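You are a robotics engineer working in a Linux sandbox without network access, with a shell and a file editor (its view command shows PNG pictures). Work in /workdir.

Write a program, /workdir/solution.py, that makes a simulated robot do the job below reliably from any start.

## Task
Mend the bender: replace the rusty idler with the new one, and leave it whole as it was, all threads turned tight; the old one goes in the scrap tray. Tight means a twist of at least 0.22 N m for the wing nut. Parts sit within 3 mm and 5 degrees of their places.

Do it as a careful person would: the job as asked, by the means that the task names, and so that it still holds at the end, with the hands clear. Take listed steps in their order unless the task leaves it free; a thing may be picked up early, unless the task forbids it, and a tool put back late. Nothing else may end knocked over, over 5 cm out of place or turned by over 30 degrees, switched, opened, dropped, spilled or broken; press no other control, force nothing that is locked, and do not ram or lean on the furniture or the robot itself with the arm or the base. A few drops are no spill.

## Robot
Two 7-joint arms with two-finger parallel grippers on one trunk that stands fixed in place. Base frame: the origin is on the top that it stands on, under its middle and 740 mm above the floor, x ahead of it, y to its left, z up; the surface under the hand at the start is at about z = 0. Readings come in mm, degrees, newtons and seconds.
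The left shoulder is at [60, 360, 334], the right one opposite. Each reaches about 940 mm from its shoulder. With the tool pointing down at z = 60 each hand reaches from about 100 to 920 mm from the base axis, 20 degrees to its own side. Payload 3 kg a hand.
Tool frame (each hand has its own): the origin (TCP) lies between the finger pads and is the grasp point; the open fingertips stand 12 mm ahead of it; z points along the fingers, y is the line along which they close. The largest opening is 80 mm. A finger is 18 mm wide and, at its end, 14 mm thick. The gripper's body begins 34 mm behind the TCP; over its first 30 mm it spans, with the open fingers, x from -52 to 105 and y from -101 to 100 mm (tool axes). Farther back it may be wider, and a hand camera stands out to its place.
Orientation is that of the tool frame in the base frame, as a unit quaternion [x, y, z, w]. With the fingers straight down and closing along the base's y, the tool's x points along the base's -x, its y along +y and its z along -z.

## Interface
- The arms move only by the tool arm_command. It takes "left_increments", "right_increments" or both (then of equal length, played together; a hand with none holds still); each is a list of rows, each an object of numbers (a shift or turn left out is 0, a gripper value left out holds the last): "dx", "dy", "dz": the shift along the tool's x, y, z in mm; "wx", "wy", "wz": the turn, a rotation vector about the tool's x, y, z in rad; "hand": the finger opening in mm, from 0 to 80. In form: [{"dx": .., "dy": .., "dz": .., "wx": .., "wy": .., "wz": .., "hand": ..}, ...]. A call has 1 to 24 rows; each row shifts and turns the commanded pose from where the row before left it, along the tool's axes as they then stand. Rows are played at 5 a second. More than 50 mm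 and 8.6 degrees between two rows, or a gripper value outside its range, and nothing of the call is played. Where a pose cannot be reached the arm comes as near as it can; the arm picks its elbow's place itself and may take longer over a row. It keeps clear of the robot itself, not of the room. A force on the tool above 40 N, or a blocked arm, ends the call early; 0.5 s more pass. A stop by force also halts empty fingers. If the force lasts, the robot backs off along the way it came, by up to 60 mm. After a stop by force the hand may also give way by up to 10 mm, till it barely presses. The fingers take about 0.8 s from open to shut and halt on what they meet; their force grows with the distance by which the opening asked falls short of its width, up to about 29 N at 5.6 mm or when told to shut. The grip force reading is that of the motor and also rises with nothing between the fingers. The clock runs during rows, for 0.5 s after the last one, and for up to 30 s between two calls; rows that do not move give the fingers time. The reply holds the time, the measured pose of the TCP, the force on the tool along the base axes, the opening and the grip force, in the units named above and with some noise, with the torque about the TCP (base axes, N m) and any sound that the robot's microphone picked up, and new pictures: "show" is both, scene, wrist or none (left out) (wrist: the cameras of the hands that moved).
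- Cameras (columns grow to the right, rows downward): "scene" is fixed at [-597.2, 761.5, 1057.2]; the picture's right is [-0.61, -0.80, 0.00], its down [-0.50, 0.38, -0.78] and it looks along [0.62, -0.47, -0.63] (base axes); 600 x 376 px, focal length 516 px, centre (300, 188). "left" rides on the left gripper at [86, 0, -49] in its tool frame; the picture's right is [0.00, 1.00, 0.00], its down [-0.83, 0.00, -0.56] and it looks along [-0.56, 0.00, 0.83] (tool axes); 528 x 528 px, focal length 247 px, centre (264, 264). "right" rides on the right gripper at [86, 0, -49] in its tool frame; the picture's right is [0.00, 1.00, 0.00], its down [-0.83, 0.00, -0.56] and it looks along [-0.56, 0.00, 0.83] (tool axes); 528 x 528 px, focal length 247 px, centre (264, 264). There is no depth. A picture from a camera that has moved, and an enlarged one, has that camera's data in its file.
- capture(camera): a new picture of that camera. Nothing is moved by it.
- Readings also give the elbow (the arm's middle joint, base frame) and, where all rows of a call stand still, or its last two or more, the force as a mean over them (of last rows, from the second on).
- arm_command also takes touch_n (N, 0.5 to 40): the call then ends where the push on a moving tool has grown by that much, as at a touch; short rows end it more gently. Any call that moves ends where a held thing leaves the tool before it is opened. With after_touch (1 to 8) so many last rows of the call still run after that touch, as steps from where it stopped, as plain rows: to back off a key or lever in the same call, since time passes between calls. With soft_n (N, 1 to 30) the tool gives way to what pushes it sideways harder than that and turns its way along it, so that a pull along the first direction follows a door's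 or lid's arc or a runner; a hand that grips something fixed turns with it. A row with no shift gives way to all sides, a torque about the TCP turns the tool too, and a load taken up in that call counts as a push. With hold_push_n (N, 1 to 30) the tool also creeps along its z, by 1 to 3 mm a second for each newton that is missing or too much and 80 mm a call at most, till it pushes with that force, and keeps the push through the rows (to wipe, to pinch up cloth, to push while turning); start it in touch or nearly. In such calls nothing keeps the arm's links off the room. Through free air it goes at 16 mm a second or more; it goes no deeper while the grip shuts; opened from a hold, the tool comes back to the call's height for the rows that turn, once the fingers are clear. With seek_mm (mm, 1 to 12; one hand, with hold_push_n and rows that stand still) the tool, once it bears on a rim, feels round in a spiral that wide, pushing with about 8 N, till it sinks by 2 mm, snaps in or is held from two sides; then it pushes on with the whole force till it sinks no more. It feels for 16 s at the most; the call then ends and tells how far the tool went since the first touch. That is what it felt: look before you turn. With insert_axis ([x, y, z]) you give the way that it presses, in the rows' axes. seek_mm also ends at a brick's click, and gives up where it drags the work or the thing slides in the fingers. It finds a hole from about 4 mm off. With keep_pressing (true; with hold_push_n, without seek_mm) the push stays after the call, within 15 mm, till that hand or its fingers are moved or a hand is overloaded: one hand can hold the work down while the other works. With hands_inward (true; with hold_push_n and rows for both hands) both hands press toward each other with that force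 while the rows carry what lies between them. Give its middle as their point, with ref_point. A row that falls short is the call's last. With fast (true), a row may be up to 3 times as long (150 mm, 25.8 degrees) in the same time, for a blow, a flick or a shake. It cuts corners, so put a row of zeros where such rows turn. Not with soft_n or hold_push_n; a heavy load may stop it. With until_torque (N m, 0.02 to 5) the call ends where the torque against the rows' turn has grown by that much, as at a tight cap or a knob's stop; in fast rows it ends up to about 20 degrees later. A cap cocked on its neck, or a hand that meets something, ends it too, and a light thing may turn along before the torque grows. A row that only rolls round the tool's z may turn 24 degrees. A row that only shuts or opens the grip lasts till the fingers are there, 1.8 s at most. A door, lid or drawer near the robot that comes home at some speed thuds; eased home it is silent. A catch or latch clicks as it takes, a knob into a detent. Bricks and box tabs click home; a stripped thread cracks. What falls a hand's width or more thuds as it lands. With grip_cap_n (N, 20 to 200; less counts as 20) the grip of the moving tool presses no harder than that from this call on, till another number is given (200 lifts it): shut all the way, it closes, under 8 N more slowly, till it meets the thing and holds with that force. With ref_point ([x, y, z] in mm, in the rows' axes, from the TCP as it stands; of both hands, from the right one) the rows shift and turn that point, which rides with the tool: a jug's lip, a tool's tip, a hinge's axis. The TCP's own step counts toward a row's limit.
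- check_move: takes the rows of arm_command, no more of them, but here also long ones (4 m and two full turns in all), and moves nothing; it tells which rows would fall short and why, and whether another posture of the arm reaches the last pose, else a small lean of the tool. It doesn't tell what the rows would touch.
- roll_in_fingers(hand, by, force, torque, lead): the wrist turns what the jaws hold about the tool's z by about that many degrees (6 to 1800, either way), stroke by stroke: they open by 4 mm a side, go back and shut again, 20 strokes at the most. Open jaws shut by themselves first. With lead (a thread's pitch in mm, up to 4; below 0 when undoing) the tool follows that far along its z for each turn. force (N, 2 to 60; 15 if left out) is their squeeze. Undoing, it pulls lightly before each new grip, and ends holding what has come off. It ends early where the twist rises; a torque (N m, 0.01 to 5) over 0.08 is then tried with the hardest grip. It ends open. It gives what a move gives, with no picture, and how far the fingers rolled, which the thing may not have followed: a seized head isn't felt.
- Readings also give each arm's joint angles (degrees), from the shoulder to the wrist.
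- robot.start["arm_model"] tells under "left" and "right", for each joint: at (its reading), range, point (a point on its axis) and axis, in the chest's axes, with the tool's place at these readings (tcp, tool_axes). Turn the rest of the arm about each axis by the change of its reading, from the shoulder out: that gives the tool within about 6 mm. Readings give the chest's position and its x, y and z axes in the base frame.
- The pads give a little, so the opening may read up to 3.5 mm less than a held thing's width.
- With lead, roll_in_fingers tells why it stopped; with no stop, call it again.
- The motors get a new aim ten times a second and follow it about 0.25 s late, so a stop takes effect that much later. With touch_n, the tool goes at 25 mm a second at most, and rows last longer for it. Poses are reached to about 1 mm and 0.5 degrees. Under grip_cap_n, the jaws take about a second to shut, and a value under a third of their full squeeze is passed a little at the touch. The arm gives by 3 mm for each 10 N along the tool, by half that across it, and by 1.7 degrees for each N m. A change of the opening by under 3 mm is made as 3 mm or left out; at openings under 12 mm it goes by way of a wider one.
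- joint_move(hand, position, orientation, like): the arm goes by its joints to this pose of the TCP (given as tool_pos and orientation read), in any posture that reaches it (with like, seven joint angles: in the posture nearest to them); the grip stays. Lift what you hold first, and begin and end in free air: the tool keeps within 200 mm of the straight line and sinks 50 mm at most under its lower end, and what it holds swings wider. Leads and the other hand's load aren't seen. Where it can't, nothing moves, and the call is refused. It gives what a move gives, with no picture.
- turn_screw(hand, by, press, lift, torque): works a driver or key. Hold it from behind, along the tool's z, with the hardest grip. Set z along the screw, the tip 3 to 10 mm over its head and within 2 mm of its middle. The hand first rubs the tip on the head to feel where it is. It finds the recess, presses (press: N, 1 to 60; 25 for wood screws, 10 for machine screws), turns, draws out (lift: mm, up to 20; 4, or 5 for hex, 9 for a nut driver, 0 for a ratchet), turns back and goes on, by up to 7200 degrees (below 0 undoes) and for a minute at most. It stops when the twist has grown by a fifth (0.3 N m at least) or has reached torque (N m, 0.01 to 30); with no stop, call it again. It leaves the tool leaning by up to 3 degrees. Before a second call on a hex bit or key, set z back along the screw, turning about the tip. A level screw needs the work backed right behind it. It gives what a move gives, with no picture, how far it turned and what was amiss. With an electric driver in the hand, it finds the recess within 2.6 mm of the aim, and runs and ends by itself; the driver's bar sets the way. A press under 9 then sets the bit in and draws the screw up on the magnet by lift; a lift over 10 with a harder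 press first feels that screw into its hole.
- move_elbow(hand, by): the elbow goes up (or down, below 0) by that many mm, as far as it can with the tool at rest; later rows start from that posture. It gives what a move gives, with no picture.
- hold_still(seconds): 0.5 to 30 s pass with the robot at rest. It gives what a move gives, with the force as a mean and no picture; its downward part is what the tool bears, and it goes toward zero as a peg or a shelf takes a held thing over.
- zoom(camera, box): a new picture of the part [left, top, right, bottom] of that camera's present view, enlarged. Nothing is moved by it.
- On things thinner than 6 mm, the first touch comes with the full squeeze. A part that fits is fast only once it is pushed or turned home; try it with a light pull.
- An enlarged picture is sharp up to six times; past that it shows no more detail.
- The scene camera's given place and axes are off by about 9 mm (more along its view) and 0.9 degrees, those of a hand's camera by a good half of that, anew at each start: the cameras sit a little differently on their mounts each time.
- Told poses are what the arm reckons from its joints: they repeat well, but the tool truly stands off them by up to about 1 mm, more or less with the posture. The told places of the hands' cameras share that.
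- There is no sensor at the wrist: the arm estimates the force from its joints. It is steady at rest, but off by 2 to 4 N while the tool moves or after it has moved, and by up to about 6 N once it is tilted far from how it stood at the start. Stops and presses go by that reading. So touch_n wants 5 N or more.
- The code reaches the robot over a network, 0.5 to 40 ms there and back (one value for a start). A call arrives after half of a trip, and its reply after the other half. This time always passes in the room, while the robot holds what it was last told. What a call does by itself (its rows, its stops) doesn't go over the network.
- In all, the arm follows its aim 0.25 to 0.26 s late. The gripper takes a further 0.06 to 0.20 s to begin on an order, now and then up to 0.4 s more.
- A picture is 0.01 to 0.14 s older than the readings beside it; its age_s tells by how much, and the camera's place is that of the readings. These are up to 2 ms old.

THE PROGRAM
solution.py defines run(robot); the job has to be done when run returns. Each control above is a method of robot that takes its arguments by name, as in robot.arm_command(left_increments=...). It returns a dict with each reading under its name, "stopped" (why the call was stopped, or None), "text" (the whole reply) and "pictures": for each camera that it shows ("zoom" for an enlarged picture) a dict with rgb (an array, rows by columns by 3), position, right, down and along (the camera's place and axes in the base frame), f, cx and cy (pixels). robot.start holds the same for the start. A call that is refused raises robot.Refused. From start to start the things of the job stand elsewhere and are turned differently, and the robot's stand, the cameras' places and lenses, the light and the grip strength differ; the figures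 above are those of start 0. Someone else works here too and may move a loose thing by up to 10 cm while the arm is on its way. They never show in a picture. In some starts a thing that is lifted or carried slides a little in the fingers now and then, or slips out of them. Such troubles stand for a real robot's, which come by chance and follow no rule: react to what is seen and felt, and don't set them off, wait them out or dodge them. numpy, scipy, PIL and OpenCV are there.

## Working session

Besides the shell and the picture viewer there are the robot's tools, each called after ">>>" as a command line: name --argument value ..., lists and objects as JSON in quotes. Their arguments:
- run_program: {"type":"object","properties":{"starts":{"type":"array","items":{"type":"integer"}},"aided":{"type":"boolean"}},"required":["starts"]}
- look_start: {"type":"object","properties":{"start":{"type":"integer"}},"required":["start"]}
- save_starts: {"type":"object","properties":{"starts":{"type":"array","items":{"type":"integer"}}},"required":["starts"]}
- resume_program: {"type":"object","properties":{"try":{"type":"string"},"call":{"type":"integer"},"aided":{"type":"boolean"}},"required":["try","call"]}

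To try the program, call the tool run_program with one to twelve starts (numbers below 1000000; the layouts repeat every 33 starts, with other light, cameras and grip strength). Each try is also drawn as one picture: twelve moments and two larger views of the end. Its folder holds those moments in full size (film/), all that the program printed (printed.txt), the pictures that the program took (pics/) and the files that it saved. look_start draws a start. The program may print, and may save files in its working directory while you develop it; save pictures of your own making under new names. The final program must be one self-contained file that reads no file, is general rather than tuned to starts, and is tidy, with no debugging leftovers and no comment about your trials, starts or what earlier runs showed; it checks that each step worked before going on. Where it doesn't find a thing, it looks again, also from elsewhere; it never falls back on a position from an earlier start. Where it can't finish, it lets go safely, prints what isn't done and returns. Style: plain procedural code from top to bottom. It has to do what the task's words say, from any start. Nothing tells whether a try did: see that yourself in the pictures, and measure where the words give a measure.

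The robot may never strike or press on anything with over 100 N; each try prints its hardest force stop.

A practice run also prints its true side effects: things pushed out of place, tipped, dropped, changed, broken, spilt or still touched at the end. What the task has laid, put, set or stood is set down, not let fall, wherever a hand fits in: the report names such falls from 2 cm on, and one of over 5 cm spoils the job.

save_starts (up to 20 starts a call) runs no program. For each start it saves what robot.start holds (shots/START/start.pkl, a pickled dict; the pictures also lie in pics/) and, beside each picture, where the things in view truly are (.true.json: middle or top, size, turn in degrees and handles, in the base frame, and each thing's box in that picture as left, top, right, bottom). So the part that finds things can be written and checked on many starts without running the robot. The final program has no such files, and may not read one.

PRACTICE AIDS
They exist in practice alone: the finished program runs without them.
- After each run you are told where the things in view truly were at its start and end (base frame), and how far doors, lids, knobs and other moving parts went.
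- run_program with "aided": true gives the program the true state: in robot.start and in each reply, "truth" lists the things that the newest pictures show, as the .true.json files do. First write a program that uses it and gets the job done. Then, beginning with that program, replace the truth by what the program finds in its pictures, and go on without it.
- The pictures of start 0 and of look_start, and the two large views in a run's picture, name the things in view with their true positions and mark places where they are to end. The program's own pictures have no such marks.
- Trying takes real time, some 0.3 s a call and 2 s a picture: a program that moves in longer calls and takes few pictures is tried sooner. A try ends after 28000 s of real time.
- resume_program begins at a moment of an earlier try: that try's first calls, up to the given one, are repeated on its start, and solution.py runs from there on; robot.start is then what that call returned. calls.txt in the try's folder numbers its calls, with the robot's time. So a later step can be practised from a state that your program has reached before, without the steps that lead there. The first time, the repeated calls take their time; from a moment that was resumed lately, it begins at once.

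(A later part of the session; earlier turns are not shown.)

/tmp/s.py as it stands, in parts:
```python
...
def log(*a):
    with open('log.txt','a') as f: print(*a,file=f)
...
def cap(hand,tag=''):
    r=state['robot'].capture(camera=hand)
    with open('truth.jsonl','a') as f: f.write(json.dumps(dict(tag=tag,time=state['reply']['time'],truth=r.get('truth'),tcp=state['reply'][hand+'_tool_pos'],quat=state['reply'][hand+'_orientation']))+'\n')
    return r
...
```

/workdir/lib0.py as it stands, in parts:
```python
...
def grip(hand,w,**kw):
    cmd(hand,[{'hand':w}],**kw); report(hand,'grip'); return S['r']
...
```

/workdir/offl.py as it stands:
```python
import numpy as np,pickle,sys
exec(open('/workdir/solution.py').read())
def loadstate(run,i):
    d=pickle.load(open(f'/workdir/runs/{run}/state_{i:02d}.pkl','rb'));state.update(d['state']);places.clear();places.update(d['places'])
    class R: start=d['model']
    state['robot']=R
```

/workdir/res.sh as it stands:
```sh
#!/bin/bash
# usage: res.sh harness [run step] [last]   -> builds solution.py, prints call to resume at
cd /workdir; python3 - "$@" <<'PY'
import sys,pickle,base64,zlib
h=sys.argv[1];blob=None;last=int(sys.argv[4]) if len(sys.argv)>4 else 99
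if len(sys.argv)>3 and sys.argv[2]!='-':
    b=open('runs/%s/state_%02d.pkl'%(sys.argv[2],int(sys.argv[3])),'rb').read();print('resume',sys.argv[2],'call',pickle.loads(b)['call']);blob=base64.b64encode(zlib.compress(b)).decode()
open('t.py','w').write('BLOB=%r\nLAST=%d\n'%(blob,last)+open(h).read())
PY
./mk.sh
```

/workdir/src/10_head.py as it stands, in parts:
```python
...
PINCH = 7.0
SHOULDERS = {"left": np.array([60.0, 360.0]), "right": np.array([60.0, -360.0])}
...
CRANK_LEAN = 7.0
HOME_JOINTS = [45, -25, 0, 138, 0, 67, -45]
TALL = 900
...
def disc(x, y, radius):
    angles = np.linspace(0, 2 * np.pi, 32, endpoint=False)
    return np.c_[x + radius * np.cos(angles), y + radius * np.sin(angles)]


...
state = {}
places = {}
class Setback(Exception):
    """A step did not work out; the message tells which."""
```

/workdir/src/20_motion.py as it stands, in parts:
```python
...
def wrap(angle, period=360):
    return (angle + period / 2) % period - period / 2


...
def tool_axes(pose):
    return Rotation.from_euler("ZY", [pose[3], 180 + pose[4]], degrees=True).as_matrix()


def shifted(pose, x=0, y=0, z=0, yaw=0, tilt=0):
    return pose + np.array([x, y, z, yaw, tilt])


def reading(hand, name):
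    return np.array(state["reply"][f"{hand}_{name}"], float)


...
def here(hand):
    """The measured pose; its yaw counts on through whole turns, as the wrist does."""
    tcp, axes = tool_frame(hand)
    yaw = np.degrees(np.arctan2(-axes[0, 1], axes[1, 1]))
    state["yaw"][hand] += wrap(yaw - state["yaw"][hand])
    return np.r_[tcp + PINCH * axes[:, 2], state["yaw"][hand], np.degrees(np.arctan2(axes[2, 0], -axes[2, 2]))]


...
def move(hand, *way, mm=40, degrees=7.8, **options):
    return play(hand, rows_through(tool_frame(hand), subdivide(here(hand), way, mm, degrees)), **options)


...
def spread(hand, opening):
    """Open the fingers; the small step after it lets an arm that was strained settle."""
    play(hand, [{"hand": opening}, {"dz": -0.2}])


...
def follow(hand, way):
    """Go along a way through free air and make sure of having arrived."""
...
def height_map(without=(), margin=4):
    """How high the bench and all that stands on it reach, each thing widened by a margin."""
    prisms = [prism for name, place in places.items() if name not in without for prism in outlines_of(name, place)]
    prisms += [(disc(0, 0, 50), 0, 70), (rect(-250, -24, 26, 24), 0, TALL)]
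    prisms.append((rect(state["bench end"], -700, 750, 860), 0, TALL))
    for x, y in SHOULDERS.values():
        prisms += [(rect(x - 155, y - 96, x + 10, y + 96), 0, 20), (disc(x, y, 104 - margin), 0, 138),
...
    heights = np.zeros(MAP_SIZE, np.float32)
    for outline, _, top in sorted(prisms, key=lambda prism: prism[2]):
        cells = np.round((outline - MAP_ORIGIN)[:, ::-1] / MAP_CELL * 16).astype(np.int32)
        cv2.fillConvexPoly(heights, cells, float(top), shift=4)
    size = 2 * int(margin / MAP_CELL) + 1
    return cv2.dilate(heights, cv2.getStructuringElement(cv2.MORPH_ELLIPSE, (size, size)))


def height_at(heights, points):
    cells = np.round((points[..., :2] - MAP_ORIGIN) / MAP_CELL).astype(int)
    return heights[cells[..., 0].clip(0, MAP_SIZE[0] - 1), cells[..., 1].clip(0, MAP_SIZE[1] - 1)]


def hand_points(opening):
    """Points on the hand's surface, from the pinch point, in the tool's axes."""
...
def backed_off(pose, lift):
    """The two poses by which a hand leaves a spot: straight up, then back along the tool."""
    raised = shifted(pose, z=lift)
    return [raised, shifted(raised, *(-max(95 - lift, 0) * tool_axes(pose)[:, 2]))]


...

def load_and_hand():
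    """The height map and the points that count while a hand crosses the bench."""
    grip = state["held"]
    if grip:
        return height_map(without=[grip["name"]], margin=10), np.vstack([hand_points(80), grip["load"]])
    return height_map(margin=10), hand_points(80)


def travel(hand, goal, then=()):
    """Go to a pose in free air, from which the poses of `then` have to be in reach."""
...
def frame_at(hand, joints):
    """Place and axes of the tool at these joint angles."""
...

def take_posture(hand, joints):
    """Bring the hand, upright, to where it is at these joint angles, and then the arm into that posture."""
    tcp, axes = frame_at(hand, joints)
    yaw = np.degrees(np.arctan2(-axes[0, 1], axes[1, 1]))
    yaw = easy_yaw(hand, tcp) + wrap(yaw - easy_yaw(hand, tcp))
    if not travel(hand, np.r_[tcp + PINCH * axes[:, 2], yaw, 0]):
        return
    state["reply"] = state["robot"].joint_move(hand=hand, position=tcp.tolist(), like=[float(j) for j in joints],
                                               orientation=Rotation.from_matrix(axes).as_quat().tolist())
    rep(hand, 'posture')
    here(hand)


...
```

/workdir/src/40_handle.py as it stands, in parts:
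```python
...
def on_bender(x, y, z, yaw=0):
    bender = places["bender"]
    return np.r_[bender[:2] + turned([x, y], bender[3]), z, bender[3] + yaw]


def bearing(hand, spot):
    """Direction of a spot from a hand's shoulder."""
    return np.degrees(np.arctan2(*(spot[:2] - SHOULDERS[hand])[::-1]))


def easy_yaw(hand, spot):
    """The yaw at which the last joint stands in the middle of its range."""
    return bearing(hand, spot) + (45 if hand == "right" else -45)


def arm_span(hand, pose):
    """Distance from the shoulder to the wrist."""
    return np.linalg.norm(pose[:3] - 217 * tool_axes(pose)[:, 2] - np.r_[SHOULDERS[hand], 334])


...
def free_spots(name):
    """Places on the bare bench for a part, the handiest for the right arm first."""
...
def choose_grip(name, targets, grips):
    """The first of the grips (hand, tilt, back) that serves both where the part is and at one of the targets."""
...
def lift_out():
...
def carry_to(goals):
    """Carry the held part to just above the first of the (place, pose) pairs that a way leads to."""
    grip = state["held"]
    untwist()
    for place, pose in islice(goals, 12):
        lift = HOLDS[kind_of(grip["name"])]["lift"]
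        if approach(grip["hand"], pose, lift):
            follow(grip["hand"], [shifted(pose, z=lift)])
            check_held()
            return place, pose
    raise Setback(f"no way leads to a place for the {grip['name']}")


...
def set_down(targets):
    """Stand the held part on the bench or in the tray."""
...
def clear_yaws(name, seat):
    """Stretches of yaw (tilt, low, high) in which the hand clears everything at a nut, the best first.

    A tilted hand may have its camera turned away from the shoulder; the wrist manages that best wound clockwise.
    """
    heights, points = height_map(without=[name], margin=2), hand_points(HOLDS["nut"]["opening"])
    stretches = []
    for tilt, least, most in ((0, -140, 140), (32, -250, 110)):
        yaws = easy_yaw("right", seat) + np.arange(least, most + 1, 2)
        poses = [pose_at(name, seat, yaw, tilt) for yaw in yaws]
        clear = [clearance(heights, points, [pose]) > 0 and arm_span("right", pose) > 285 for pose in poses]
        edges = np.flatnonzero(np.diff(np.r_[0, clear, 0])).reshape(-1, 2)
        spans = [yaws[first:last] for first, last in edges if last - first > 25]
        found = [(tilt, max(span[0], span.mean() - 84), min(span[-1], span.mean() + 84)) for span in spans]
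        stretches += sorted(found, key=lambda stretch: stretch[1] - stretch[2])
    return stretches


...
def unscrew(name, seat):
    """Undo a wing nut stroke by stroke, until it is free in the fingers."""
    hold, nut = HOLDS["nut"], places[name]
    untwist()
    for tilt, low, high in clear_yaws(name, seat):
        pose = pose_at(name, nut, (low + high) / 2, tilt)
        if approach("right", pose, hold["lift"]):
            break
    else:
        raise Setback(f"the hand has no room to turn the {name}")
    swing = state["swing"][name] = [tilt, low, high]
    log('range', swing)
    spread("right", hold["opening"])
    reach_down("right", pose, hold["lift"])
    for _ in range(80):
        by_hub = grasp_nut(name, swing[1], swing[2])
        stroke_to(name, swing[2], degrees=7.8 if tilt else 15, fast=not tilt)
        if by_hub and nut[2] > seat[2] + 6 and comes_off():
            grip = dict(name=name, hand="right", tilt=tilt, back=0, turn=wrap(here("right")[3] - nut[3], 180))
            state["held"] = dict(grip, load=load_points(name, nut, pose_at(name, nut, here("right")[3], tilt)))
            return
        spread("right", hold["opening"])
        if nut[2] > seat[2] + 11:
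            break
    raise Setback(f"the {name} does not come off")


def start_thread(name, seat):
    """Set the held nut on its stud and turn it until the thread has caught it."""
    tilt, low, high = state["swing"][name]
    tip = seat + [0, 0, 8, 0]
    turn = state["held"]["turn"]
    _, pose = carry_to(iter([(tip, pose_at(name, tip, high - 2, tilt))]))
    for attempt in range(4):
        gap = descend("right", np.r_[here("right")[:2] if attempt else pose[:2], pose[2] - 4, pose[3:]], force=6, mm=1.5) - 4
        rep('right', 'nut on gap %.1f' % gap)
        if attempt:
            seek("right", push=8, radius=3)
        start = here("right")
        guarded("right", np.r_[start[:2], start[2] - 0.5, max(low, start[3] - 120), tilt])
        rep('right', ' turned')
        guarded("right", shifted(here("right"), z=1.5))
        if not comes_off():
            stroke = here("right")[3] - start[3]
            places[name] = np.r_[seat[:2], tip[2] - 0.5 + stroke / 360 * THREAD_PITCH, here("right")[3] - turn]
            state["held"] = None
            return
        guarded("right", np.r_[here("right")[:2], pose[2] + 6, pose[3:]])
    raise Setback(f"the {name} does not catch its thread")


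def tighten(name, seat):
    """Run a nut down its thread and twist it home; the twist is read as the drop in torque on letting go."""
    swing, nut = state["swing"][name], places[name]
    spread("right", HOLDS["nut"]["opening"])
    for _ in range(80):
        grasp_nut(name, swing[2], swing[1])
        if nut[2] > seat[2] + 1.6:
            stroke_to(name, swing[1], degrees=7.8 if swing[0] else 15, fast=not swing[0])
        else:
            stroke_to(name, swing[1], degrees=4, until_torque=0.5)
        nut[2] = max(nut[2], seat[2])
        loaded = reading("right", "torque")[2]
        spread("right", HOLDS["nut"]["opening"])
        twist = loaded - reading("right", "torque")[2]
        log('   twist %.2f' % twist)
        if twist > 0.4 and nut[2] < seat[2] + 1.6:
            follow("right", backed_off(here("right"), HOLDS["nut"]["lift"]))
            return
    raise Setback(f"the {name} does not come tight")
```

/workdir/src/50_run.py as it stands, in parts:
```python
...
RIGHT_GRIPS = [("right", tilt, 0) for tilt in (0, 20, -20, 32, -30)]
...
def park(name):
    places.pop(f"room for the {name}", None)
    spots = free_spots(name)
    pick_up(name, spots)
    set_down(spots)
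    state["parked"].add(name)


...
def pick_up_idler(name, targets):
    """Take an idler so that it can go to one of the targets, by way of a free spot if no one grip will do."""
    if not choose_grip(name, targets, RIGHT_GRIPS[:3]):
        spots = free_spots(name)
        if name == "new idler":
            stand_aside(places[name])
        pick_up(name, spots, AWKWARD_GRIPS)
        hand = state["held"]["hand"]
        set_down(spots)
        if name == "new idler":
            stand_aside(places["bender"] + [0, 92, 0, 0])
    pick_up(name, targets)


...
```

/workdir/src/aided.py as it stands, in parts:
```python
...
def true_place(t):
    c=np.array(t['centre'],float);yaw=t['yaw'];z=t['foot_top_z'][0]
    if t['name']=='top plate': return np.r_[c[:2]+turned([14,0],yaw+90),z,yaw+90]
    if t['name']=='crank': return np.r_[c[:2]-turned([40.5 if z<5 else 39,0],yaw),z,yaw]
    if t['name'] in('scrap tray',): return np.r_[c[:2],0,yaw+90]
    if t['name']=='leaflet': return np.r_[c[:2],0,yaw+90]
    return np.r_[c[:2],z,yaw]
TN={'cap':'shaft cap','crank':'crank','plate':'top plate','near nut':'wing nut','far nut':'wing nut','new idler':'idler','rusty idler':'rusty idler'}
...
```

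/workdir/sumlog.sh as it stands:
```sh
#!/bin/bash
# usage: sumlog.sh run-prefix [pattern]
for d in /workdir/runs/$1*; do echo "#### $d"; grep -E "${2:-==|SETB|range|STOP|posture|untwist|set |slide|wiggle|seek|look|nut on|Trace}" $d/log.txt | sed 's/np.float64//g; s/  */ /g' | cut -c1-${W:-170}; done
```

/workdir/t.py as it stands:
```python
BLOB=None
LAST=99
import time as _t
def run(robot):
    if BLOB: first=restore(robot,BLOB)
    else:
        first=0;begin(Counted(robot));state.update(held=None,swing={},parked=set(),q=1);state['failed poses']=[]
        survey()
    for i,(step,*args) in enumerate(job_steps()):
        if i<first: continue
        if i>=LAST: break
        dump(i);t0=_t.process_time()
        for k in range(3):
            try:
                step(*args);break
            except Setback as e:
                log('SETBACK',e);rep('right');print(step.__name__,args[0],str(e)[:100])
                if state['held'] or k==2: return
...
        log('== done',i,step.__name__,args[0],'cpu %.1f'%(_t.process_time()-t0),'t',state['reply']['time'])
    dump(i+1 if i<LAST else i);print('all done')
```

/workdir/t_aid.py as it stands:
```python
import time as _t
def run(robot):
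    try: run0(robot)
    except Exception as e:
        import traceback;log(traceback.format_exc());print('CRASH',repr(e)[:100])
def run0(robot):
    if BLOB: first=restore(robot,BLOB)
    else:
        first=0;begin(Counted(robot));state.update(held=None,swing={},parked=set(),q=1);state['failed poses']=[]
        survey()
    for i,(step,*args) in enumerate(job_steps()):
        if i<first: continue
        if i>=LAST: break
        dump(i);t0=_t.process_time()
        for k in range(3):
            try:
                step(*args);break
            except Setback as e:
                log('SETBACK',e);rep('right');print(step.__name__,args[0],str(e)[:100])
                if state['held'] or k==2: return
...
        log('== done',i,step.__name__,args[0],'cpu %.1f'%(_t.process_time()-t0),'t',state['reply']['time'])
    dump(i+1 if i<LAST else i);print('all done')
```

```bash
cd /workdir && grep -n -A14 "^range" runs/033_start17/log.txt | head -16 | cut -c1-150; grep -B12 "set near nut" runs/033_start17/log.txt | cut -c1-150; grep -B6 -A3 "SETBACK" runs/033_start17/log.txt | cut -c1-200
```

```text
12:range [0, np.float64(28.68441142412918), np.float64(196.68441142412917)]
13-  grasp 19 90 [169.9 -92.5  64.3  70.8  -0. ] F -2.8 -1.0 0.3 Tz -0.07 w 15.6 [-15, -4, 93, 173, 34, 8, -26]  
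14-stroke 101 53.4 92 [170.7 -91.8  64.7 171.7  -0.1] F -1.5 -2.1 6.8 Tz 0.02 w 15.6 [-10, -3, 86, 174, 26, 7, -122] STOP in row 9 (right hand): the f
15-  grasp -18 98 [169.8 -91.7  65.9  28.9   0.1] F -2.6 0.1 -3.4 Tz 0.01 w 15.6 [-11, -22, 99, 168, 71, 24, -9]  
16-stroke 168 53.9 100 [170.2 -91.5  66.1 197.    0.1] F -2.9 -5.0 10.3 Tz -0.01 w 15.6 [-2, -3, 77, 174, 24, 8, -145]  
17-  grasp -81 106 [170.  -92.2  65.8  79.9  -0.4] F 0.0 0.9 2.5 Tz -0.02 w 38.4 [-14, -14, 99, 170, 61, 16, -54]  
18-stroke 117 54.3 108 [170.6 -91.7  66.8 196.7   0.2] F 2.4 6.4 -2.6 Tz -0.01 w 38.4 [0, -3, 75, 174, 24, 8, -145]  
19-  grasp 87 114 [169.5 -91.9  65.9  28.7  -0.1] F -1.4 -0.9 -1.4 Tz -0.14 w 38.4 [-11, -22, 99, 168, 70, 23, -9]  
20-stroke 168 54.9 117 [170.7 -91.3  66.5 197.1   0.2] F 0.8 3.7 1.4 Tz 0.02 w 38.4 [-3, -4, 79, 174, 26, 8, -147]  
21-  grasp 20 122 [169.7 -92.3  66.8  84.6   0.2] F -0.2 -0.6 0.2 Tz -0.05 w 15.6 [-12, -15, 97, 170, 61, 17, -58]  
22-stroke 113 55.3 124 [170.4 -91.6  67.1 197.2   0.3] F 1.1 4.4 0.1 Tz -0.06 w 15.6 [1, -4, 75, 174, 27, 8, -148]  
23-  grasp 8 130 [169.6 -91.9  67.1  28.7  -0.4] F -1.7 1.8 -2.0 Tz -0.06 w 15.3 [-10, -24, 98, 168, 72, 24, -10]  
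24-stroke 168 55.9 133 [170.5 -91.5  67.2 197.    0.2] F -1.4 -3.1 10.7 Tz 0.02 w 15.3 [2, -4, 74, 174, 25, 8, -146]  
25-  grasp -3 138 [169.1 -92.   68.5  28.5  -0.3] F -3.8 1.6 -1.0 Tz 0.0 w 15.6 [-9, -22, 97, 168, 70, 23, -8]  
26-stroke 168 56.5 141 [170.8 -91.5  68.7 196.9  -0.2] F -1.7 -3.0 10.7 Tz -0.09 w 15.6 [7, -4, 68, 174, 26, 9, -147]  
--
  pull 1.0 192 [169.9 -91.7  73.  197.   -0.2] F 3.3 4.9 -16.1 Tz -0.09 w 15.6 [11, -6, 67, 173, 34, 11, -152]  
  grasp -15 198 [169.2 -92.1  71.1  28.7   0. ] F -2.7 1.6 -1.4 Tz 0.07 w 15.6 [-7, -24, 95, 168, 71, 26, -9]  
stroke 169 60.2 201 [170.7 -91.4  71.9 197.4   0.3] F -0.7 3.3 -3.4 Tz -0.12 w 15.6 [12, -5, 65, 174, 28, 10, -148]  
  pull 1.4 202 [169.8 -91.6  73.3 197.5   0.3] F 4.2 8.7 -18.6 Tz 0.0 w 15.6 [11, -6, 67, 174, 32, 10, -151]  
  grasp -80 207 [170.  -91.7  71.6  82.1   0. ] F -3.0 -0.9 0.1 Tz 0.04 w 38.4 [-6, -14, 90, 170, 57, 17, -54]  
stroke 115 60.6 210 [169.8 -91.5  72.  197.5   0.3] F -1.9 -1.8 6.7 Tz 0.02 w 38.4 [12, -5, 65, 174, 28, 10, -148]  
  grasp 89 215 [169.6 -91.9  72.8  28.2  -0.1] F -2.7 0.8 0.0 Tz -0.02 w 38.4 [-6, -22, 93, 169, 68, 24, -6]  
stroke 169 61.2 218 [170.1 -91.9  72.9 197.   -0.1] F 0.5 1.8 -1.7 Tz 0.03 w 38.4 [16, -5, 61, 174, 28, 10, -148]  
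  grasp 20 222 [170.1 -92.1  72.8  86.5   0.2] F -2.9 0.7 -0.1 Tz 0.03 w 15.6 [-4, -12, 87, 171, 52, 15, -54]  
stroke 110 61.6 224 [170.  -91.8  73.  196.9  -0.1] F 0.4 2.9 0.1 Tz 0.07 w 15.6 [14, -6, 63, 174, 30, 10, -149]  
  pull 4.1 225 [169.7 -92.   77.1 196.8  -0.1] F -0.1 0.1 -1.1 Tz 0.08 w 15.6 [17, -7, 61, 174, 33, 12, -152]  
 lifted 227 [169.7 -92.2  97.1 196.8  -0.1] F -3.5 -0.9 -2.7 Tz -0.08 w 15.6 [25, -15, 56, 173, 40, 20, -156]  
set near nut gap 2.8 239 [284.5  14.6  14.8  34.2   0.3] F -2.7 -0.3 4.1 Tz 0.05 w 15.6 [-53, -46, 124, 140, 76, 38, -26]  
set rusty idler gap 0.1 443 [ 405.1 -389.9   15.1   40.2   -0. ] F -3.8 -0.2 1.8 Tz -0.06 w 39.8 [-97, -54, 114, 154, 93, 48, -104]  
untwist 445 [ 404.8 -390.1  108.8   40.2   -0. ] F -3.4 0.5 -3.1 Tz 0.03 w 59.8 [-80, -50, 91, 159, 74, 53, -94]  
posture 452 [353.7 -66.6 367.   90.2   0. ] F -1.5 0.6 -1.3 Tz -0.03 w 59.8 [44, -25, 1, 138, 0, 67, -45]  
grip {'name': 'rusty idler', 'hand': 'right', 'tilt': 32, 'back': 0, 'turn': None, 'pose': array([ 405.1, -389.9,   15. ,   40. ,   32. ])}
look rusty idler [ 405.1 -389.9    0.     0. ] [ 405. -390.    0. -147.] tilt 0 [-0.1 -0.1  0.   0. ]
took rusty idler 463 [ 404.6 -390.6   15.1   39.9   32. ] F 0.2 -0.5 -1.3 Tz -0.11 w 39.4 [15, 22, -12, 145, -22, 41, -18]  
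SETBACK the rusty idler slipped out of the fingers
 466 [ 404.  -390.8   57.5   40.1   32. ] F 1.2 0.2 -2.1 Tz -0.24 w 0.0 [15, 14, -12, 147, -22, 47, -18] STOP in row 5 (right hand): the held thing left the tool; the commanded pose  
grip {'name': 'rusty idler', 'hand': 'right', 'tilt': 0, 'back': 0, 'turn': None, 'pose': array([ 404. , -390.8,   15. ,   39.9,    0. ])}
look rusty idler [ 404.  -390.8    0.     0. ] [ 405. -385.    0. -130.] tilt 0 [1.  5.8 0.  0. ]
```

```bash
cd /workdir && python3 - <<'E'
def rep(a,b):
    global s
    assert a in s,a
    s=s.replace(a,b)
s=open('src/20_motion.py').read()
i=s.index('def take_posture')
s=s[:i]+'''def upright_at(hand, joints):
    """The upright pose next to where the hand is at these joint angles."""
    tcp, axes = frame_at(hand, joints)
    yaw = np.degrees(np.arctan2(-axes[0, 1], axes[1, 1]))
    return np.r_[tcp - [0, 0, PINCH], easy_yaw(hand, tcp) + wrap(yaw - easy_yaw(hand, tcp)), 0]


def take_posture(hand, joints):
    """Change the arm's posture by its joints, if the hand stays well clear of everything on the way."""
    heights, points = load_and_hand(margin=50)
    for between in np.linspace(reading(hand, "joint angles"), joints, 12):
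        tcp, axes = frame_at(hand, between)
        spots = tcp + points @ axes.T
        if (spots[:, 2] - height_at(heights, spots)).min() < 40:
            log('posture unsafe', reading(hand, "joint angles"), joints, tcp)
            return
    pose = upright_at(hand, joints)
    try:
        state["reply"] = state["robot"].joint_move(
            hand=hand, position=(pose[:3] + [0, 0, PINCH]).tolist(), like=[float(angle) for angle in joints],
            orientation=Rotation.from_matrix(tool_axes(pose)).as_quat().tolist())
    except state["robot"].Refused:
        log('posture refused')
        return
    here(hand)
    rep(hand, 'posture')


def untwist():
    """Over many moves the right arm winds itself up; unwind it where its upper arm stands upright."""
    if abs(reading("right", "joint angles")[2]) > 90 and travel("right", upright_at("right", REST_JOINTS)):
        rep('right', 'untwist')
        turn, lean = reading("right", "joint angles")[:2]
        take_posture("right", [turn, np.copysign(REST_JOINTS[1], lean), REST_JOINTS[0] - turn, *REST_JOINTS[3:]])
        take_posture("right", REST_JOINTS)


def stand_aside(spot):
    """Park the left arm upright and outward, with the slim side of its shoulder to the spot."""
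    towards = bearing("left", spot)
    joints = [-towards, 10 if towards < -44 else -10, towards - 46, 112, 0, 66, 0]
    if not travel("left", upright_at("left", joints)):
        raise Setback("the left arm cannot be put out of the way")
    take_posture("left", joints)
'''
rep('''def load_and_hand():''','''def load_and_hand(margin=10):''')
rep('''margin=10), np.vstack([hand_points(80), grip["load"]])
    return height_map(margin=10), hand_points(80)''','''margin=margin), np.vstack([hand_points(80), grip["load"]])
    return height_map(margin=margin), hand_points(80)''')
rep('''disc(x, y, 104 - margin), 0, 138),
                   (disc(x, y, 62 - margin), 0, TALL)]''','''disc(x, y, 104 - margin), 0, 138),
                   (disc(x, y, 62 - margin), 0, TALL)]''')
open('src/20_motion.py','w').write(s)
s=open('src/10_head.py').read()
rep('HOME_JOINTS = [45, -25, 0, 138, 0, 67, -45]','REST_JOINTS = [58, 6, 0, 105, 0, 69, -45]')
open('src/10_head.py','w').write(s)
s=open('src/40_handle.py').read()
rep('((0, -140, 140), (32, -250, 110))','((0, -140, 140), (16, -140, 140), (32, -250, 110))')
rep('arm_span("right", pose) > 285','arm_span("right", pose) > 315')
rep('degrees=7.8 if tilt else 15, fast=not tilt)','degrees=7.8)')
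rep('degrees=7.8 if swing[0] else 15, fast=not swing[0])','degrees=7.8)')
s=s.replace(', degrees=7.8)',')')
open('src/40_handle.py','w').write(s)
s=open('src/50_run.py').read()
rep('''    if not choose_grip(name, targets, RIGHT_GRIPS[:3]):''','''    untwist()
    if not choose_grip(name, targets, RIGHT_GRIPS if name in state["parked"] else RIGHT_GRIPS[:3]):''')
rep('''        hand = state["held"]["hand"]
        set_down(spots)
''','''        set_down(spots)
        state["parked"].add(name)
''')
open('src/50_run.py','w').write(s)
E
./res.sh t_aid.py -; cat > /tmp/a.py <<'E'
exec(open('/workdir/offl.py').read())
loadstate('033_start0',6)
for j in ([58,6,0,105,0,69,-45],[58,6,0,112,0,62,-45],[58,6,0,118,0,56,-45],[60,-6,0,125,0,61,-45],[60,-8,0,122,0,66,-45]): print(j,upright_at('right',j))
for C in ((120,150),(170,100),(170,0)):
    places.clear();places['bender']=np.r_[C,0,0.];places['plate']=on_bender(16,0,47)
    for n,y in(('near nut',-92),('far nut',92)): print(C,n,[(t,round(a),round(b)) for t,a,b in clear_yaws(n,on_bender(0,y,53,90))])
E
python3 /tmp/a.py
```

```text
[58, 6, 0, 105, 0, 69, -45] [373.2 141.3 365.1 103.    0. ]
[58, 6, 0, 112, 0, 62, -45] [367.8 132.5 318.3 103.    0. ]
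[58, 6, 0, 118, 0, 56, -45] [360.7 121.3 279.4 103.    0. ]
[60, -6, 0, 125, 0, 61, -45] [316.4  84.1 329.  105.    0. ]
[60, -8, 0, 122, 0, 66, -45] [315.   81.7 363.7 105.    0. ]
(120, 150) near nut [(0, 167, 241), (16, 13, 103), (32, 21, 109), (32, -65, -3)]
(120, 150) far nut [(32, -97, -29)]
(170, 100) near nut [(0, 34, 202), (16, 12, 146), (32, 22, 138), (32, -68, -4)]
(170, 100) far nut [(0, 60, 186), (32, -126, -22)]
(170, 0) near nut [(16, 13, 143), (32, 21, 123)]
(170, 0) far nut [(0, 37, 205), (16, 16, 184), (32, 5, 173), (32, -123, -21)]
```

```bash
cd /workdir && python3 - <<'E'
def rep(a,b):
    global s
    assert a in s,a
    s=s.replace(a,b)
s=open('src/10_head.py').read()
rep('[58, 6, 0, 105, 0, 69, -45]','[60, -8, 0, 122, 0, 66, -45]')
open('src/10_head.py','w').write(s)
s=open('src/50_run.py').read()
s+='''

def free_hands():
    """After a setback: stand a held part on the bench, open the fingers and back away."""
    grip = state["held"]
    if grip and not grip.get("stuck"):
        try:
            if here(grip["hand"])[2] < 150:
                lift_out()
            set_down(free_spots(grip["name"]))
            state["parked"].add(grip["name"])
        except Setback as setback:
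            log('SETBACK again', setback)
    state["held"] = None
    for hand in SHOULDERS:
        if here(hand)[2] < 150:
            spread(hand, max(reading(hand, "width") + 12, 52) if reading(hand, "width") < 60 else 72)
            move(hand, *backed_off(here(hand), 30), touch_n=20)
'''
open('src/50_run.py','w').write(s)
s=open('t_aid.py').read()
rep('''                if state['held'] or k==2: return
                spread('right',60);move('right',shifted(here('right'),z=60))
''','''                if k==3: return
                free_hands()
                if 'slipped' in str(e):
                    follow('right',[np.r_[here('right')[:2],200,here('right')[3:]]])
                    T=[t for t in cap('right','lost')['truth'] if t['name']==TN[args[0]]];log('LOST',[(t.get('centre'),t.get('yaw'),t.get('tilt'),t.get('foot_top_z')) for t in T])
                    t=min(T,key=lambda t:np.linalg.norm(true_place(t)[:2]-places[args[0]][:2]));places[args[0]]=true_place(t)
''')
rep('range(3)','range(4)')
open('t_aid.py','w').write(s)
E
./res.sh t_aid.py -
```

```text
(no output)
```

>>> run_program --starts '[0,2,17,1,16,30,23,15]' --aided true

```text
start 0: the program ran to its end; ended at 16 s after 12 calls; force stops 0; side effects: none; picture: runs/034_start0/film.png
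truly, at the start (base frame, mm): idler middle [106.0, 192.0, 31.0], turned -90.0 degrees; idler middle [232.0, 94.0, 15.0], turned -100.0 degrees; top plate middle [122.0, 150.0, 57.0], turned -90.0 degrees; crank middle [175.0, 150.0, 100.0], turned 0.0 degrees; wing nut middle [120.0, 242.0, 65.0], turned -90.0 degrees; wing nut middle [120.0, 58.0, 65.0], turned -90.0 degrees; shaft cap middle [137.0, 150.0, 102.0], turned -90.0 degrees; rusty idler middle [106.0, 108.0, 31.0], turned -90.0 degrees; scrap tray top [160.0, -170.0, 4.0], turned -90.0 degrees; rolled hoop middle [460.0, -310.0, 10.0], turned -90.0 degrees; rolled hoop middle [440.0, -150.0, 10.0], turned -90.0 degrees; leaflet middle [429.0, 367.0, 133.0], turned -84.0 degrees; scrap tray middle [160.0, -170.0, 15.0], turned -90.0 degrees
truly, at the end (base frame, mm): idler middle [106.0, 192.0, 31.0], turned -90.0 degrees; idler middle [232.0, 94.0, 15.0], turned -100.0 degrees; top plate middle [122.0, 150.0, 57.0], turned -90.0 degrees; crank middle [175.0, 150.0, 100.0], turned 0.0 degrees; wing nut middle [120.0, 242.0, 65.0], turned -90.0 degrees; wing nut middle [120.0, 58.0, 65.0], turned -90.0 degrees; shaft cap middle [137.0, 150.0, 102.0], turned -90.0 degrees; rusty idler middle [106.0, 108.0, 31.0], turned -90.0 degrees; scrap tray top [160.0, -170.0, 4.0], turned -90.0 degrees; leaflet middle [429.0, 367.0, 133.0], turned -84.0 degrees; scrap tray middle [160.0, -170.0, 15.0], turned -90.0 degrees
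CRASH Setback('the right hand did not get through: out of reach')

start 2: the program ran to its end; ended at 614 s after 372 calls; force stops 1, the hardest at 68 N; side effects: rr nut0 is still touched; picture: runs/034_start2/film.png
truly, at the start (base frame, mm): idler middle [156.0, 142.0, 31.0], turned -90.0 degrees; idler middle [218.0, 300.0, 15.0], turned -11.0 degrees; top plate middle [172.0, 100.0, 57.0], turned -90.0 degrees; crank middle [225.0, 100.0, 100.0], turned 0.0 degrees; wing nut middle [170.0, 192.0, 65.0], turned -90.0 degrees; wing nut middle [170.0, 8.0, 65.0], turned -90.0 degrees; shaft cap middle [187.0, 100.0, 102.0], turned -90.0 degrees; rusty idler middle [156.0, 58.0, 31.0], turned -90.0 degrees; scrap tray top [210.0, -220.0, 4.0], turned -90.0 degrees; leaflet middle [389.0, 169.0, 133.0], turned -90.0 degrees; rolled hoop middle [490.0, -200.0, 10.0], turned -90.0 degrees
truly, at the end (base frame, mm): idler middle [156.0, 142.0, 31.0], turned -90.0 degrees; idler middle [218.0, 300.0, 15.0], turned -11.0 degrees; top plate middle [172.0, 100.0, 57.0], turned -90.0 degrees; crank middle [405.0, -316.0, 30.0], turned 44.0 degrees; wing nut middle [390.0, -453.0, 12.0], turned -86.0 degrees; wing nut middle [181.0, -60.0, 12.0], turned -71.0 degrees; shaft cap middle [254.0, -60.0, 10.0], turned 161.0 degrees; rusty idler middle [156.0, 58.0, 31.0], turned -90.0 degrees; scrap tray top [210.0, -220.0, 4.0], turned -90.0 degrees; rolled hoop middle [510.0, -360.0, 10.0], turned -90.0 degrees; rolled hoop middle [490.0, -200.0, 10.0], turned -90.0 degrees; scrap tray middle [210.0, -220.0, 15.0], turned -90.0 degrees
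park_nut far nut the right hand did not get through: out of reach
park_nut far nut the far nut is not between the fingers
park_nut far nut the far nut is not between the fingers
park_nut far nut the far nut is not between the fingers

start 17: the program ran to its end; ended at 729 s after 486 calls; force stops 0; side effects: none; picture: runs/034_start17/film.png
truly, at the start (base frame, mm): idler middle [156.0, 42.0, 31.0], turned -90.0 degrees; idler middle [102.0, 223.0, 15.0], turned -9.0 degrees; top plate middle [172.0, 0.0, 57.0], turned -90.0 degrees; crank middle [225.0, 0.0, 100.0], turned 0.0 degrees; shaft cap middle [187.0, 0.0, 102.0], turned -90.0 degrees; rusty idler middle [156.0, -42.0, 31.0], turned -90.0 degrees; scrap tray top [210.0, -320.0, 4.0], turned -90.0 degrees; leaflet middle [458.0, 242.0, 133.0], turned -105.0 degrees; rolled hoop middle [490.0, -300.0, 10.0], turned -90.0 degrees; rolled hoop middle [510.0, -460.0, 10.0], turned -90.0 degrees
truly, at the end (base frame, mm): idler middle [156.0, 42.0, 31.0], turned -90.0 degrees; idler middle [465.0, -30.0, 15.0], turned -66.0 degrees; drive roller middle [186.0, 0.0, 59.0], turned -90.0 degrees; top plate middle [330.0, -135.0, 10.0], turned -90.0 degrees; crank middle [450.0, -105.0, 30.0], turned -45.0 degrees; wing nut middle [299.0, 16.0, 12.0], turned 6.0 degrees; rusty idler middle [224.0, -320.0, 19.0], turned -179.0 degrees; scrap tray top [210.0, -320.0, 4.0], turned -90.0 degrees; rolled hoop middle [490.0, -300.0, 10.0], turned -90.0 degrees; leaflet middle [474.0, 252.0, 133.0], turned -103.0 degrees; scrap tray middle [210.0, -320.0, 15.0], turned -90.0 degrees; rolled hoop middle [510.0, -460.0, 10.0], turned -90.0 degrees
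park plate the right hand did not get through: stopped in row 1 (right hand): the held thing left the tool; the
fit new idler no grip reaches the new idler
fit new idler no grip reaches the new idler
fit new idler no grip reaches the new idler
fit new idler no grip reaches the new idler

start 1: the program ran to its end; ended at 16 s after 12 calls; force stops 0; side effects: none; picture: runs/034_start1/film.png
truly, at the start (base frame, mm): idler middle [106.0, 192.0, 31.0], turned -90.0 degrees; idler middle [177.0, 328.0, 15.0], turned -70.0 degrees; top plate middle [122.0, 150.0, 57.0], turned -90.0 degrees; crank middle [175.0, 150.0, 100.0], turned 0.0 degrees; wing nut middle [120.0, 242.0, 65.0], turned -90.0 degrees; wing nut middle [120.0, 58.0, 65.0], turned -90.0 degrees; shaft cap middle [137.0, 150.0, 102.0], turned -90.0 degrees; rusty idler middle [106.0, 108.0, 31.0], turned -90.0 degrees; rolled hoop middle [460.0, -310.0, 10.0], turned -90.0 degrees; leaflet middle [441.0, 410.0, 133.0], turned -87.0 degrees; rolled hoop middle [440.0, -150.0, 10.0], turned -90.0 degrees; scrap tray middle [160.0, -170.0, 15.0], turned -90.0 degrees
truly, at the end (base frame, mm): idler middle [106.0, 192.0, 31.0], turned -90.0 degrees; idler middle [177.0, 328.0, 15.0], turned -70.0 degrees; top plate middle [122.0, 150.0, 57.0], turned -90.0 degrees; crank middle [175.0, 150.0, 100.0], turned 0.0 degrees; wing nut middle [120.0, 242.0, 65.0], turned -90.0 degrees; wing nut middle [120.0, 58.0, 65.0], turned -90.0 degrees; shaft cap middle [137.0, 150.0, 102.0], turned -90.0 degrees; rusty idler middle [106.0, 108.0, 31.0], turned -90.0 degrees; scrap tray middle [160.0, -170.0, 15.0], turned -90.0 degrees; leaflet middle [441.0, 410.0, 133.0], turned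 -87.0 degrees
CRASH Setback('the right hand did not get through: out of reach')

start 16: the program ran to its end; ended at 18 s after 13 calls; force stops 0; side effects: none; picture: runs/034_start16/film.png
truly, at the start (base frame, mm): idler middle [106.0, 192.0, 31.0], turned -90.0 degrees; top plate middle [122.0, 150.0, 57.0], turned -90.0 degrees; crank middle [175.0, 150.0, 100.0], turned 0.0 degrees; wing nut middle [120.0, 242.0, 65.0], turned -90.0 degrees; wing nut middle [120.0, 58.0, 65.0], turned -90.0 degrees; shaft cap middle [137.0, 150.0, 102.0], turned -90.0 degrees; rusty idler middle [106.0, 108.0, 31.0], turned -90.0 degrees; scrap tray top [160.0, -170.0, 4.0], turned -90.0 degrees; rolled hoop middle [460.0, -310.0, 10.0], turned -90.0 degrees; rolled hoop middle [440.0, -150.0, 10.0], turned -90.0 degrees; leaflet middle [385.0, 409.0, 133.0], turned -85.0 degrees; scrap tray middle [160.0, -170.0, 15.0], turned -90.0 degrees
truly, at the end (base frame, mm): idler middle [106.0, 192.0, 31.0], turned -90.0 degrees; top plate middle [122.0, 150.0, 57.0], turned -90.0 degrees; crank middle [175.0, 150.0, 100.0], turned 0.0 degrees; wing nut middle [120.0, 242.0, 65.0], turned -90.0 degrees; wing nut middle [120.0, 58.0, 65.0], turned -90.0 degrees; shaft cap middle [137.0, 150.0, 102.0], turned -90.0 degrees; rusty idler middle [106.0, 108.0, 31.0], turned -90.0 degrees; scrap tray top [160.0, -170.0, 4.0], turned -90.0 degrees; leaflet middle [385.0, 409.0, 133.0], turned -85.0 degrees; scrap tray middle [160.0, -170.0, 15.0], turned -90.0 degrees
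CRASH Setback('the right hand did not get through: out of reach')

start 30: the program ran to its end; ended at 620 s after 369 calls; force stops 0; side effects: rr nut0 is still touched; picture: runs/034_start30/film.png
truly, at the start (base frame, mm): idler middle [156.0, 142.0, 31.0], turned -90.0 degrees; idler middle [71.0, 230.0, 15.0], turned 171.0 degrees; top plate middle [172.0, 100.0, 57.0], turned -90.0 degrees; crank middle [225.0, 100.0, 100.0], turned 0.0 degrees; wing nut middle [170.0, 192.0, 65.0], turned -90.0 degrees; wing nut middle [170.0, 8.0, 65.0], turned -90.0 degrees; shaft cap middle [187.0, 100.0, 102.0], turned -90.0 degrees; rusty idler middle [156.0, 58.0, 31.0], turned -90.0 degrees; scrap tray top [210.0, -220.0, 4.0], turned -90.0 degrees; leaflet middle [448.0, 388.0, 133.0], turned -73.0 degrees; rolled hoop middle [490.0, -200.0, 10.0], turned -90.0 degrees; rolled hoop middle [510.0, -360.0, 10.0], turned -90.0 degrees; scrap tray middle [210.0, -220.0, 15.0], turned -90.0 degrees
truly, at the end (base frame, mm): idler middle [156.0, 142.0, 31.0], turned -90.0 degrees; idler middle [71.0, 230.0, 15.0], turned 171.0 degrees; drive roller middle [186.0, 100.0, 59.0], turned -91.0 degrees; top plate middle [171.0, 101.0, 57.0], turned -90.0 degrees; wing nut middle [301.0, 99.0, 12.0], turned -73.0 degrees; shaft cap middle [255.0, -60.0, 10.0], turned -57.0 degrees; rusty idler middle [156.0, 58.0, 31.0], turned -90.0 degrees; leaflet middle [448.0, 388.0, 133.0], turned -73.0 degrees; scrap tray middle [210.0, -220.0, 15.0], turned -90.0 degrees
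park_nut far nut the right hand did not get through: out of reach
park_nut far nut the far nut is not between the fingers
park_nut far nut the far nut is not between the fingers
park_nut far nut the far nut is not between the fingers

start 23: the program ran to its end; ended at 1430 s after 804 calls; force stops 0; side effects: rr nut0 is still touched; picture: runs/034_start23/film.png
truly, at the start (base frame, mm): idler middle [156.0, 42.0, 31.0], turned -90.0 degrees; idler middle [63.0, 205.0, 15.0], turned 94.0 degrees; top plate middle [172.0, 0.0, 57.0], turned -90.0 degrees; crank middle [225.0, 0.0, 100.0], turned 0.0 degrees; wing nut middle [170.0, 92.0, 65.0], turned -90.0 degrees; wing nut middle [170.0, -92.0, 65.0], turned -90.0 degrees; shaft cap middle [187.0, 0.0, 102.0], turned -90.0 degrees; rusty idler middle [156.0, -42.0, 31.0], turned -90.0 degrees; scrap tray top [210.0, -320.0, 4.0], turned -90.0 degrees; rolled hoop middle [490.0, -300.0, 10.0], turned -90.0 degrees; rolled hoop middle [510.0, -460.0, 10.0], turned -90.0 degrees; leaflet middle [459.0, 292.0, 133.0], turned -74.0 degrees; scrap tray middle [210.0, -320.0, 15.0], turned -90.0 degrees
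truly, at the end (base frame, mm): drive roller middle [186.0, 0.0, 59.0], turned -90.0 degrees; top plate middle [171.0, 0.0, 57.0], turned -90.0 degrees; crank middle [462.0, -60.0, 30.0], turned -1.0 degrees; wing nut middle [170.0, 92.0, 65.0], turned -18.0 degrees; wing nut middle [299.0, 15.0, 12.0], turned -14.0 degrees; shaft cap middle [404.0, -195.0, 10.0], turned -175.0 degrees; rusty idler middle [225.0, -319.0, 19.0], turned 141.0 degrees; scrap tray top [210.0, -320.0, 4.0], turned -90.0 degrees; leaflet middle [459.0, 292.0, 133.0], turned -74.0 degrees; scrap tray middle [210.0, -320.0, 15.0], turned -90.0 degrees
fit_nut far nut the far nut does not come tight
fit_nut far nut the fingers did not close on the far nut
fit_nut far nut the fingers did not close on the far nut
fit_nut far nut the fingers did not close on the far nut

start 15: the program ran to its end; ended at 16 s after 12 calls; force stops 0; side effects: none; picture: runs/034_start15/film.png
truly, at the start (base frame, mm): idler middle [106.0, 192.0, 31.0], turned -90.0 degrees; idler middle [166.0, 401.0, 15.0], turned -87.0 degrees; top plate middle [122.0, 150.0, 57.0], turned -90.0 degrees; crank middle [175.0, 150.0, 100.0], turned 0.0 degrees; wing nut middle [120.0, 242.0, 65.0], turned -90.0 degrees; wing nut middle [120.0, 58.0, 65.0], turned -90.0 degrees; shaft cap middle [137.0, 150.0, 102.0], turned -90.0 degrees; rusty idler middle [106.0, 108.0, 31.0], turned -90.0 degrees; scrap tray top [160.0, -170.0, 4.0], turned -90.0 degrees; rolled hoop middle [460.0, -310.0, 10.0], turned -90.0 degrees; rolled hoop middle [440.0, -150.0, 10.0], turned -90.0 degrees; leaflet middle [408.0, 394.0, 133.0], turned -81.0 degrees; scrap tray middle [160.0, -170.0, 15.0], turned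 -90.0 degrees
truly, at the end (base frame, mm): idler middle [106.0, 192.0, 31.0], turned -90.0 degrees; idler middle [166.0, 401.0, 15.0], turned -87.0 degrees; top plate middle [122.0, 150.0, 57.0], turned -90.0 degrees; crank middle [175.0, 150.0, 100.0], turned 0.0 degrees; wing nut middle [120.0, 242.0, 65.0], turned -90.0 degrees; wing nut middle [120.0, 58.0, 65.0], turned -90.0 degrees; shaft cap middle [137.0, 150.0, 102.0], turned -90.0 degrees; rusty idler middle [106.0, 108.0, 31.0], turned -90.0 degrees; scrap tray top [160.0, -170.0, 4.0], turned -90.0 degrees; leaflet middle [408.0, 394.0, 133.0], turned -81.0 degrees; scrap tray middle [160.0, -170.0, 15.0], turned -90.0 degrees
CRASH Setback('the right hand did not get through: out of reach')
```

```bash
cd /workdir; tail -12 runs/034_start0/log.txt | cut -c1-200; cat runs/034_start0/calls.txt | tail -6; W=190 ./sumlog.sh 034_start2/ "SETB|range|STOP|posture|untwist|set |LOST|chk|grip "
```

```text
    try: run0(robot)
         ~~~~^^^^^^^
  File "solution.py", line 952, in run0
    survey()
    ~~~~~~^^
  File "solution.py", line 933, in survey
    follow('right',[np.r_[places['bender'][:2]+d,z,yaw,tilt]]);T+=[t for t in cap('right','K')['truth'] if 'centre' in t]
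    ~~~~~~^^^^^^^^^^^^^^^^^^^^^^^^^^^^^^^^^^^^^^^^^^^^^^^^^^^^
  File "solution.py", line 178, in follow
    raise Setback(f"the {hand} hand did not get through: {stopped or 'out of reach'}")
<run_path>.Setback: the right hand did not get through: out of reach

7 10.3 s capture
8 12.6 s arm_command
9 12.6 s capture
10 14.7 s arm_command
11 14.7 s capture
12 15.9 s arm_command
#### /workdir/runs/034_start2/calls.txt
#### /workdir/runs/034_start2/film
#### /workdir/runs/034_start2/film.png
#### /workdir/runs/034_start2/log.txt
#### /workdir/runs/034_start2/pics
#### /workdir/runs/034_start2/printed.txt
#### /workdir/runs/034_start2/solution.py
#### /workdir/runs/034_start2/state_00.pkl
#### /workdir/runs/034_start2/state_01.pkl
#### /workdir/runs/034_start2/state_02.pkl
#### /workdir/runs/034_start2/state_03.pkl
#### /workdir/runs/034_start2/truth.jsonlgrep: /workdir/runs/034_start2/calls.txt/log.txt: Not a directory
grep: /workdir/runs/034_start2/film/log.txt: No such file or directory
grep: /workdir/runs/034_start2/film.png/log.txt: Not a directory
grep: /workdir/runs/034_start2/log.txt/log.txt: Not a directory
grep: /workdir/runs/034_start2/pics/log.txt: No such file or directory
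grep: /workdir/runs/034_start2/printed.txt/log.txt: Not a directory
grep: /workdir/runs/034_start2/solution.py/log.txt: Not a directory
grep: /workdir/runs/034_start2/state_00.pkl/log.txt: Not a directory
grep: /workdir/runs/034_start2/state_01.pkl/log.txt: Not a directory
grep: /workdir/runs/034_start2/state_02.pkl/log.txt: Not a directory
grep: /workdir/runs/034_start2/state_03.pkl/log.txt: Not a directory
grep: /workdir/runs/034_start2/truth.jsonl/log.txt: Not a directory
```

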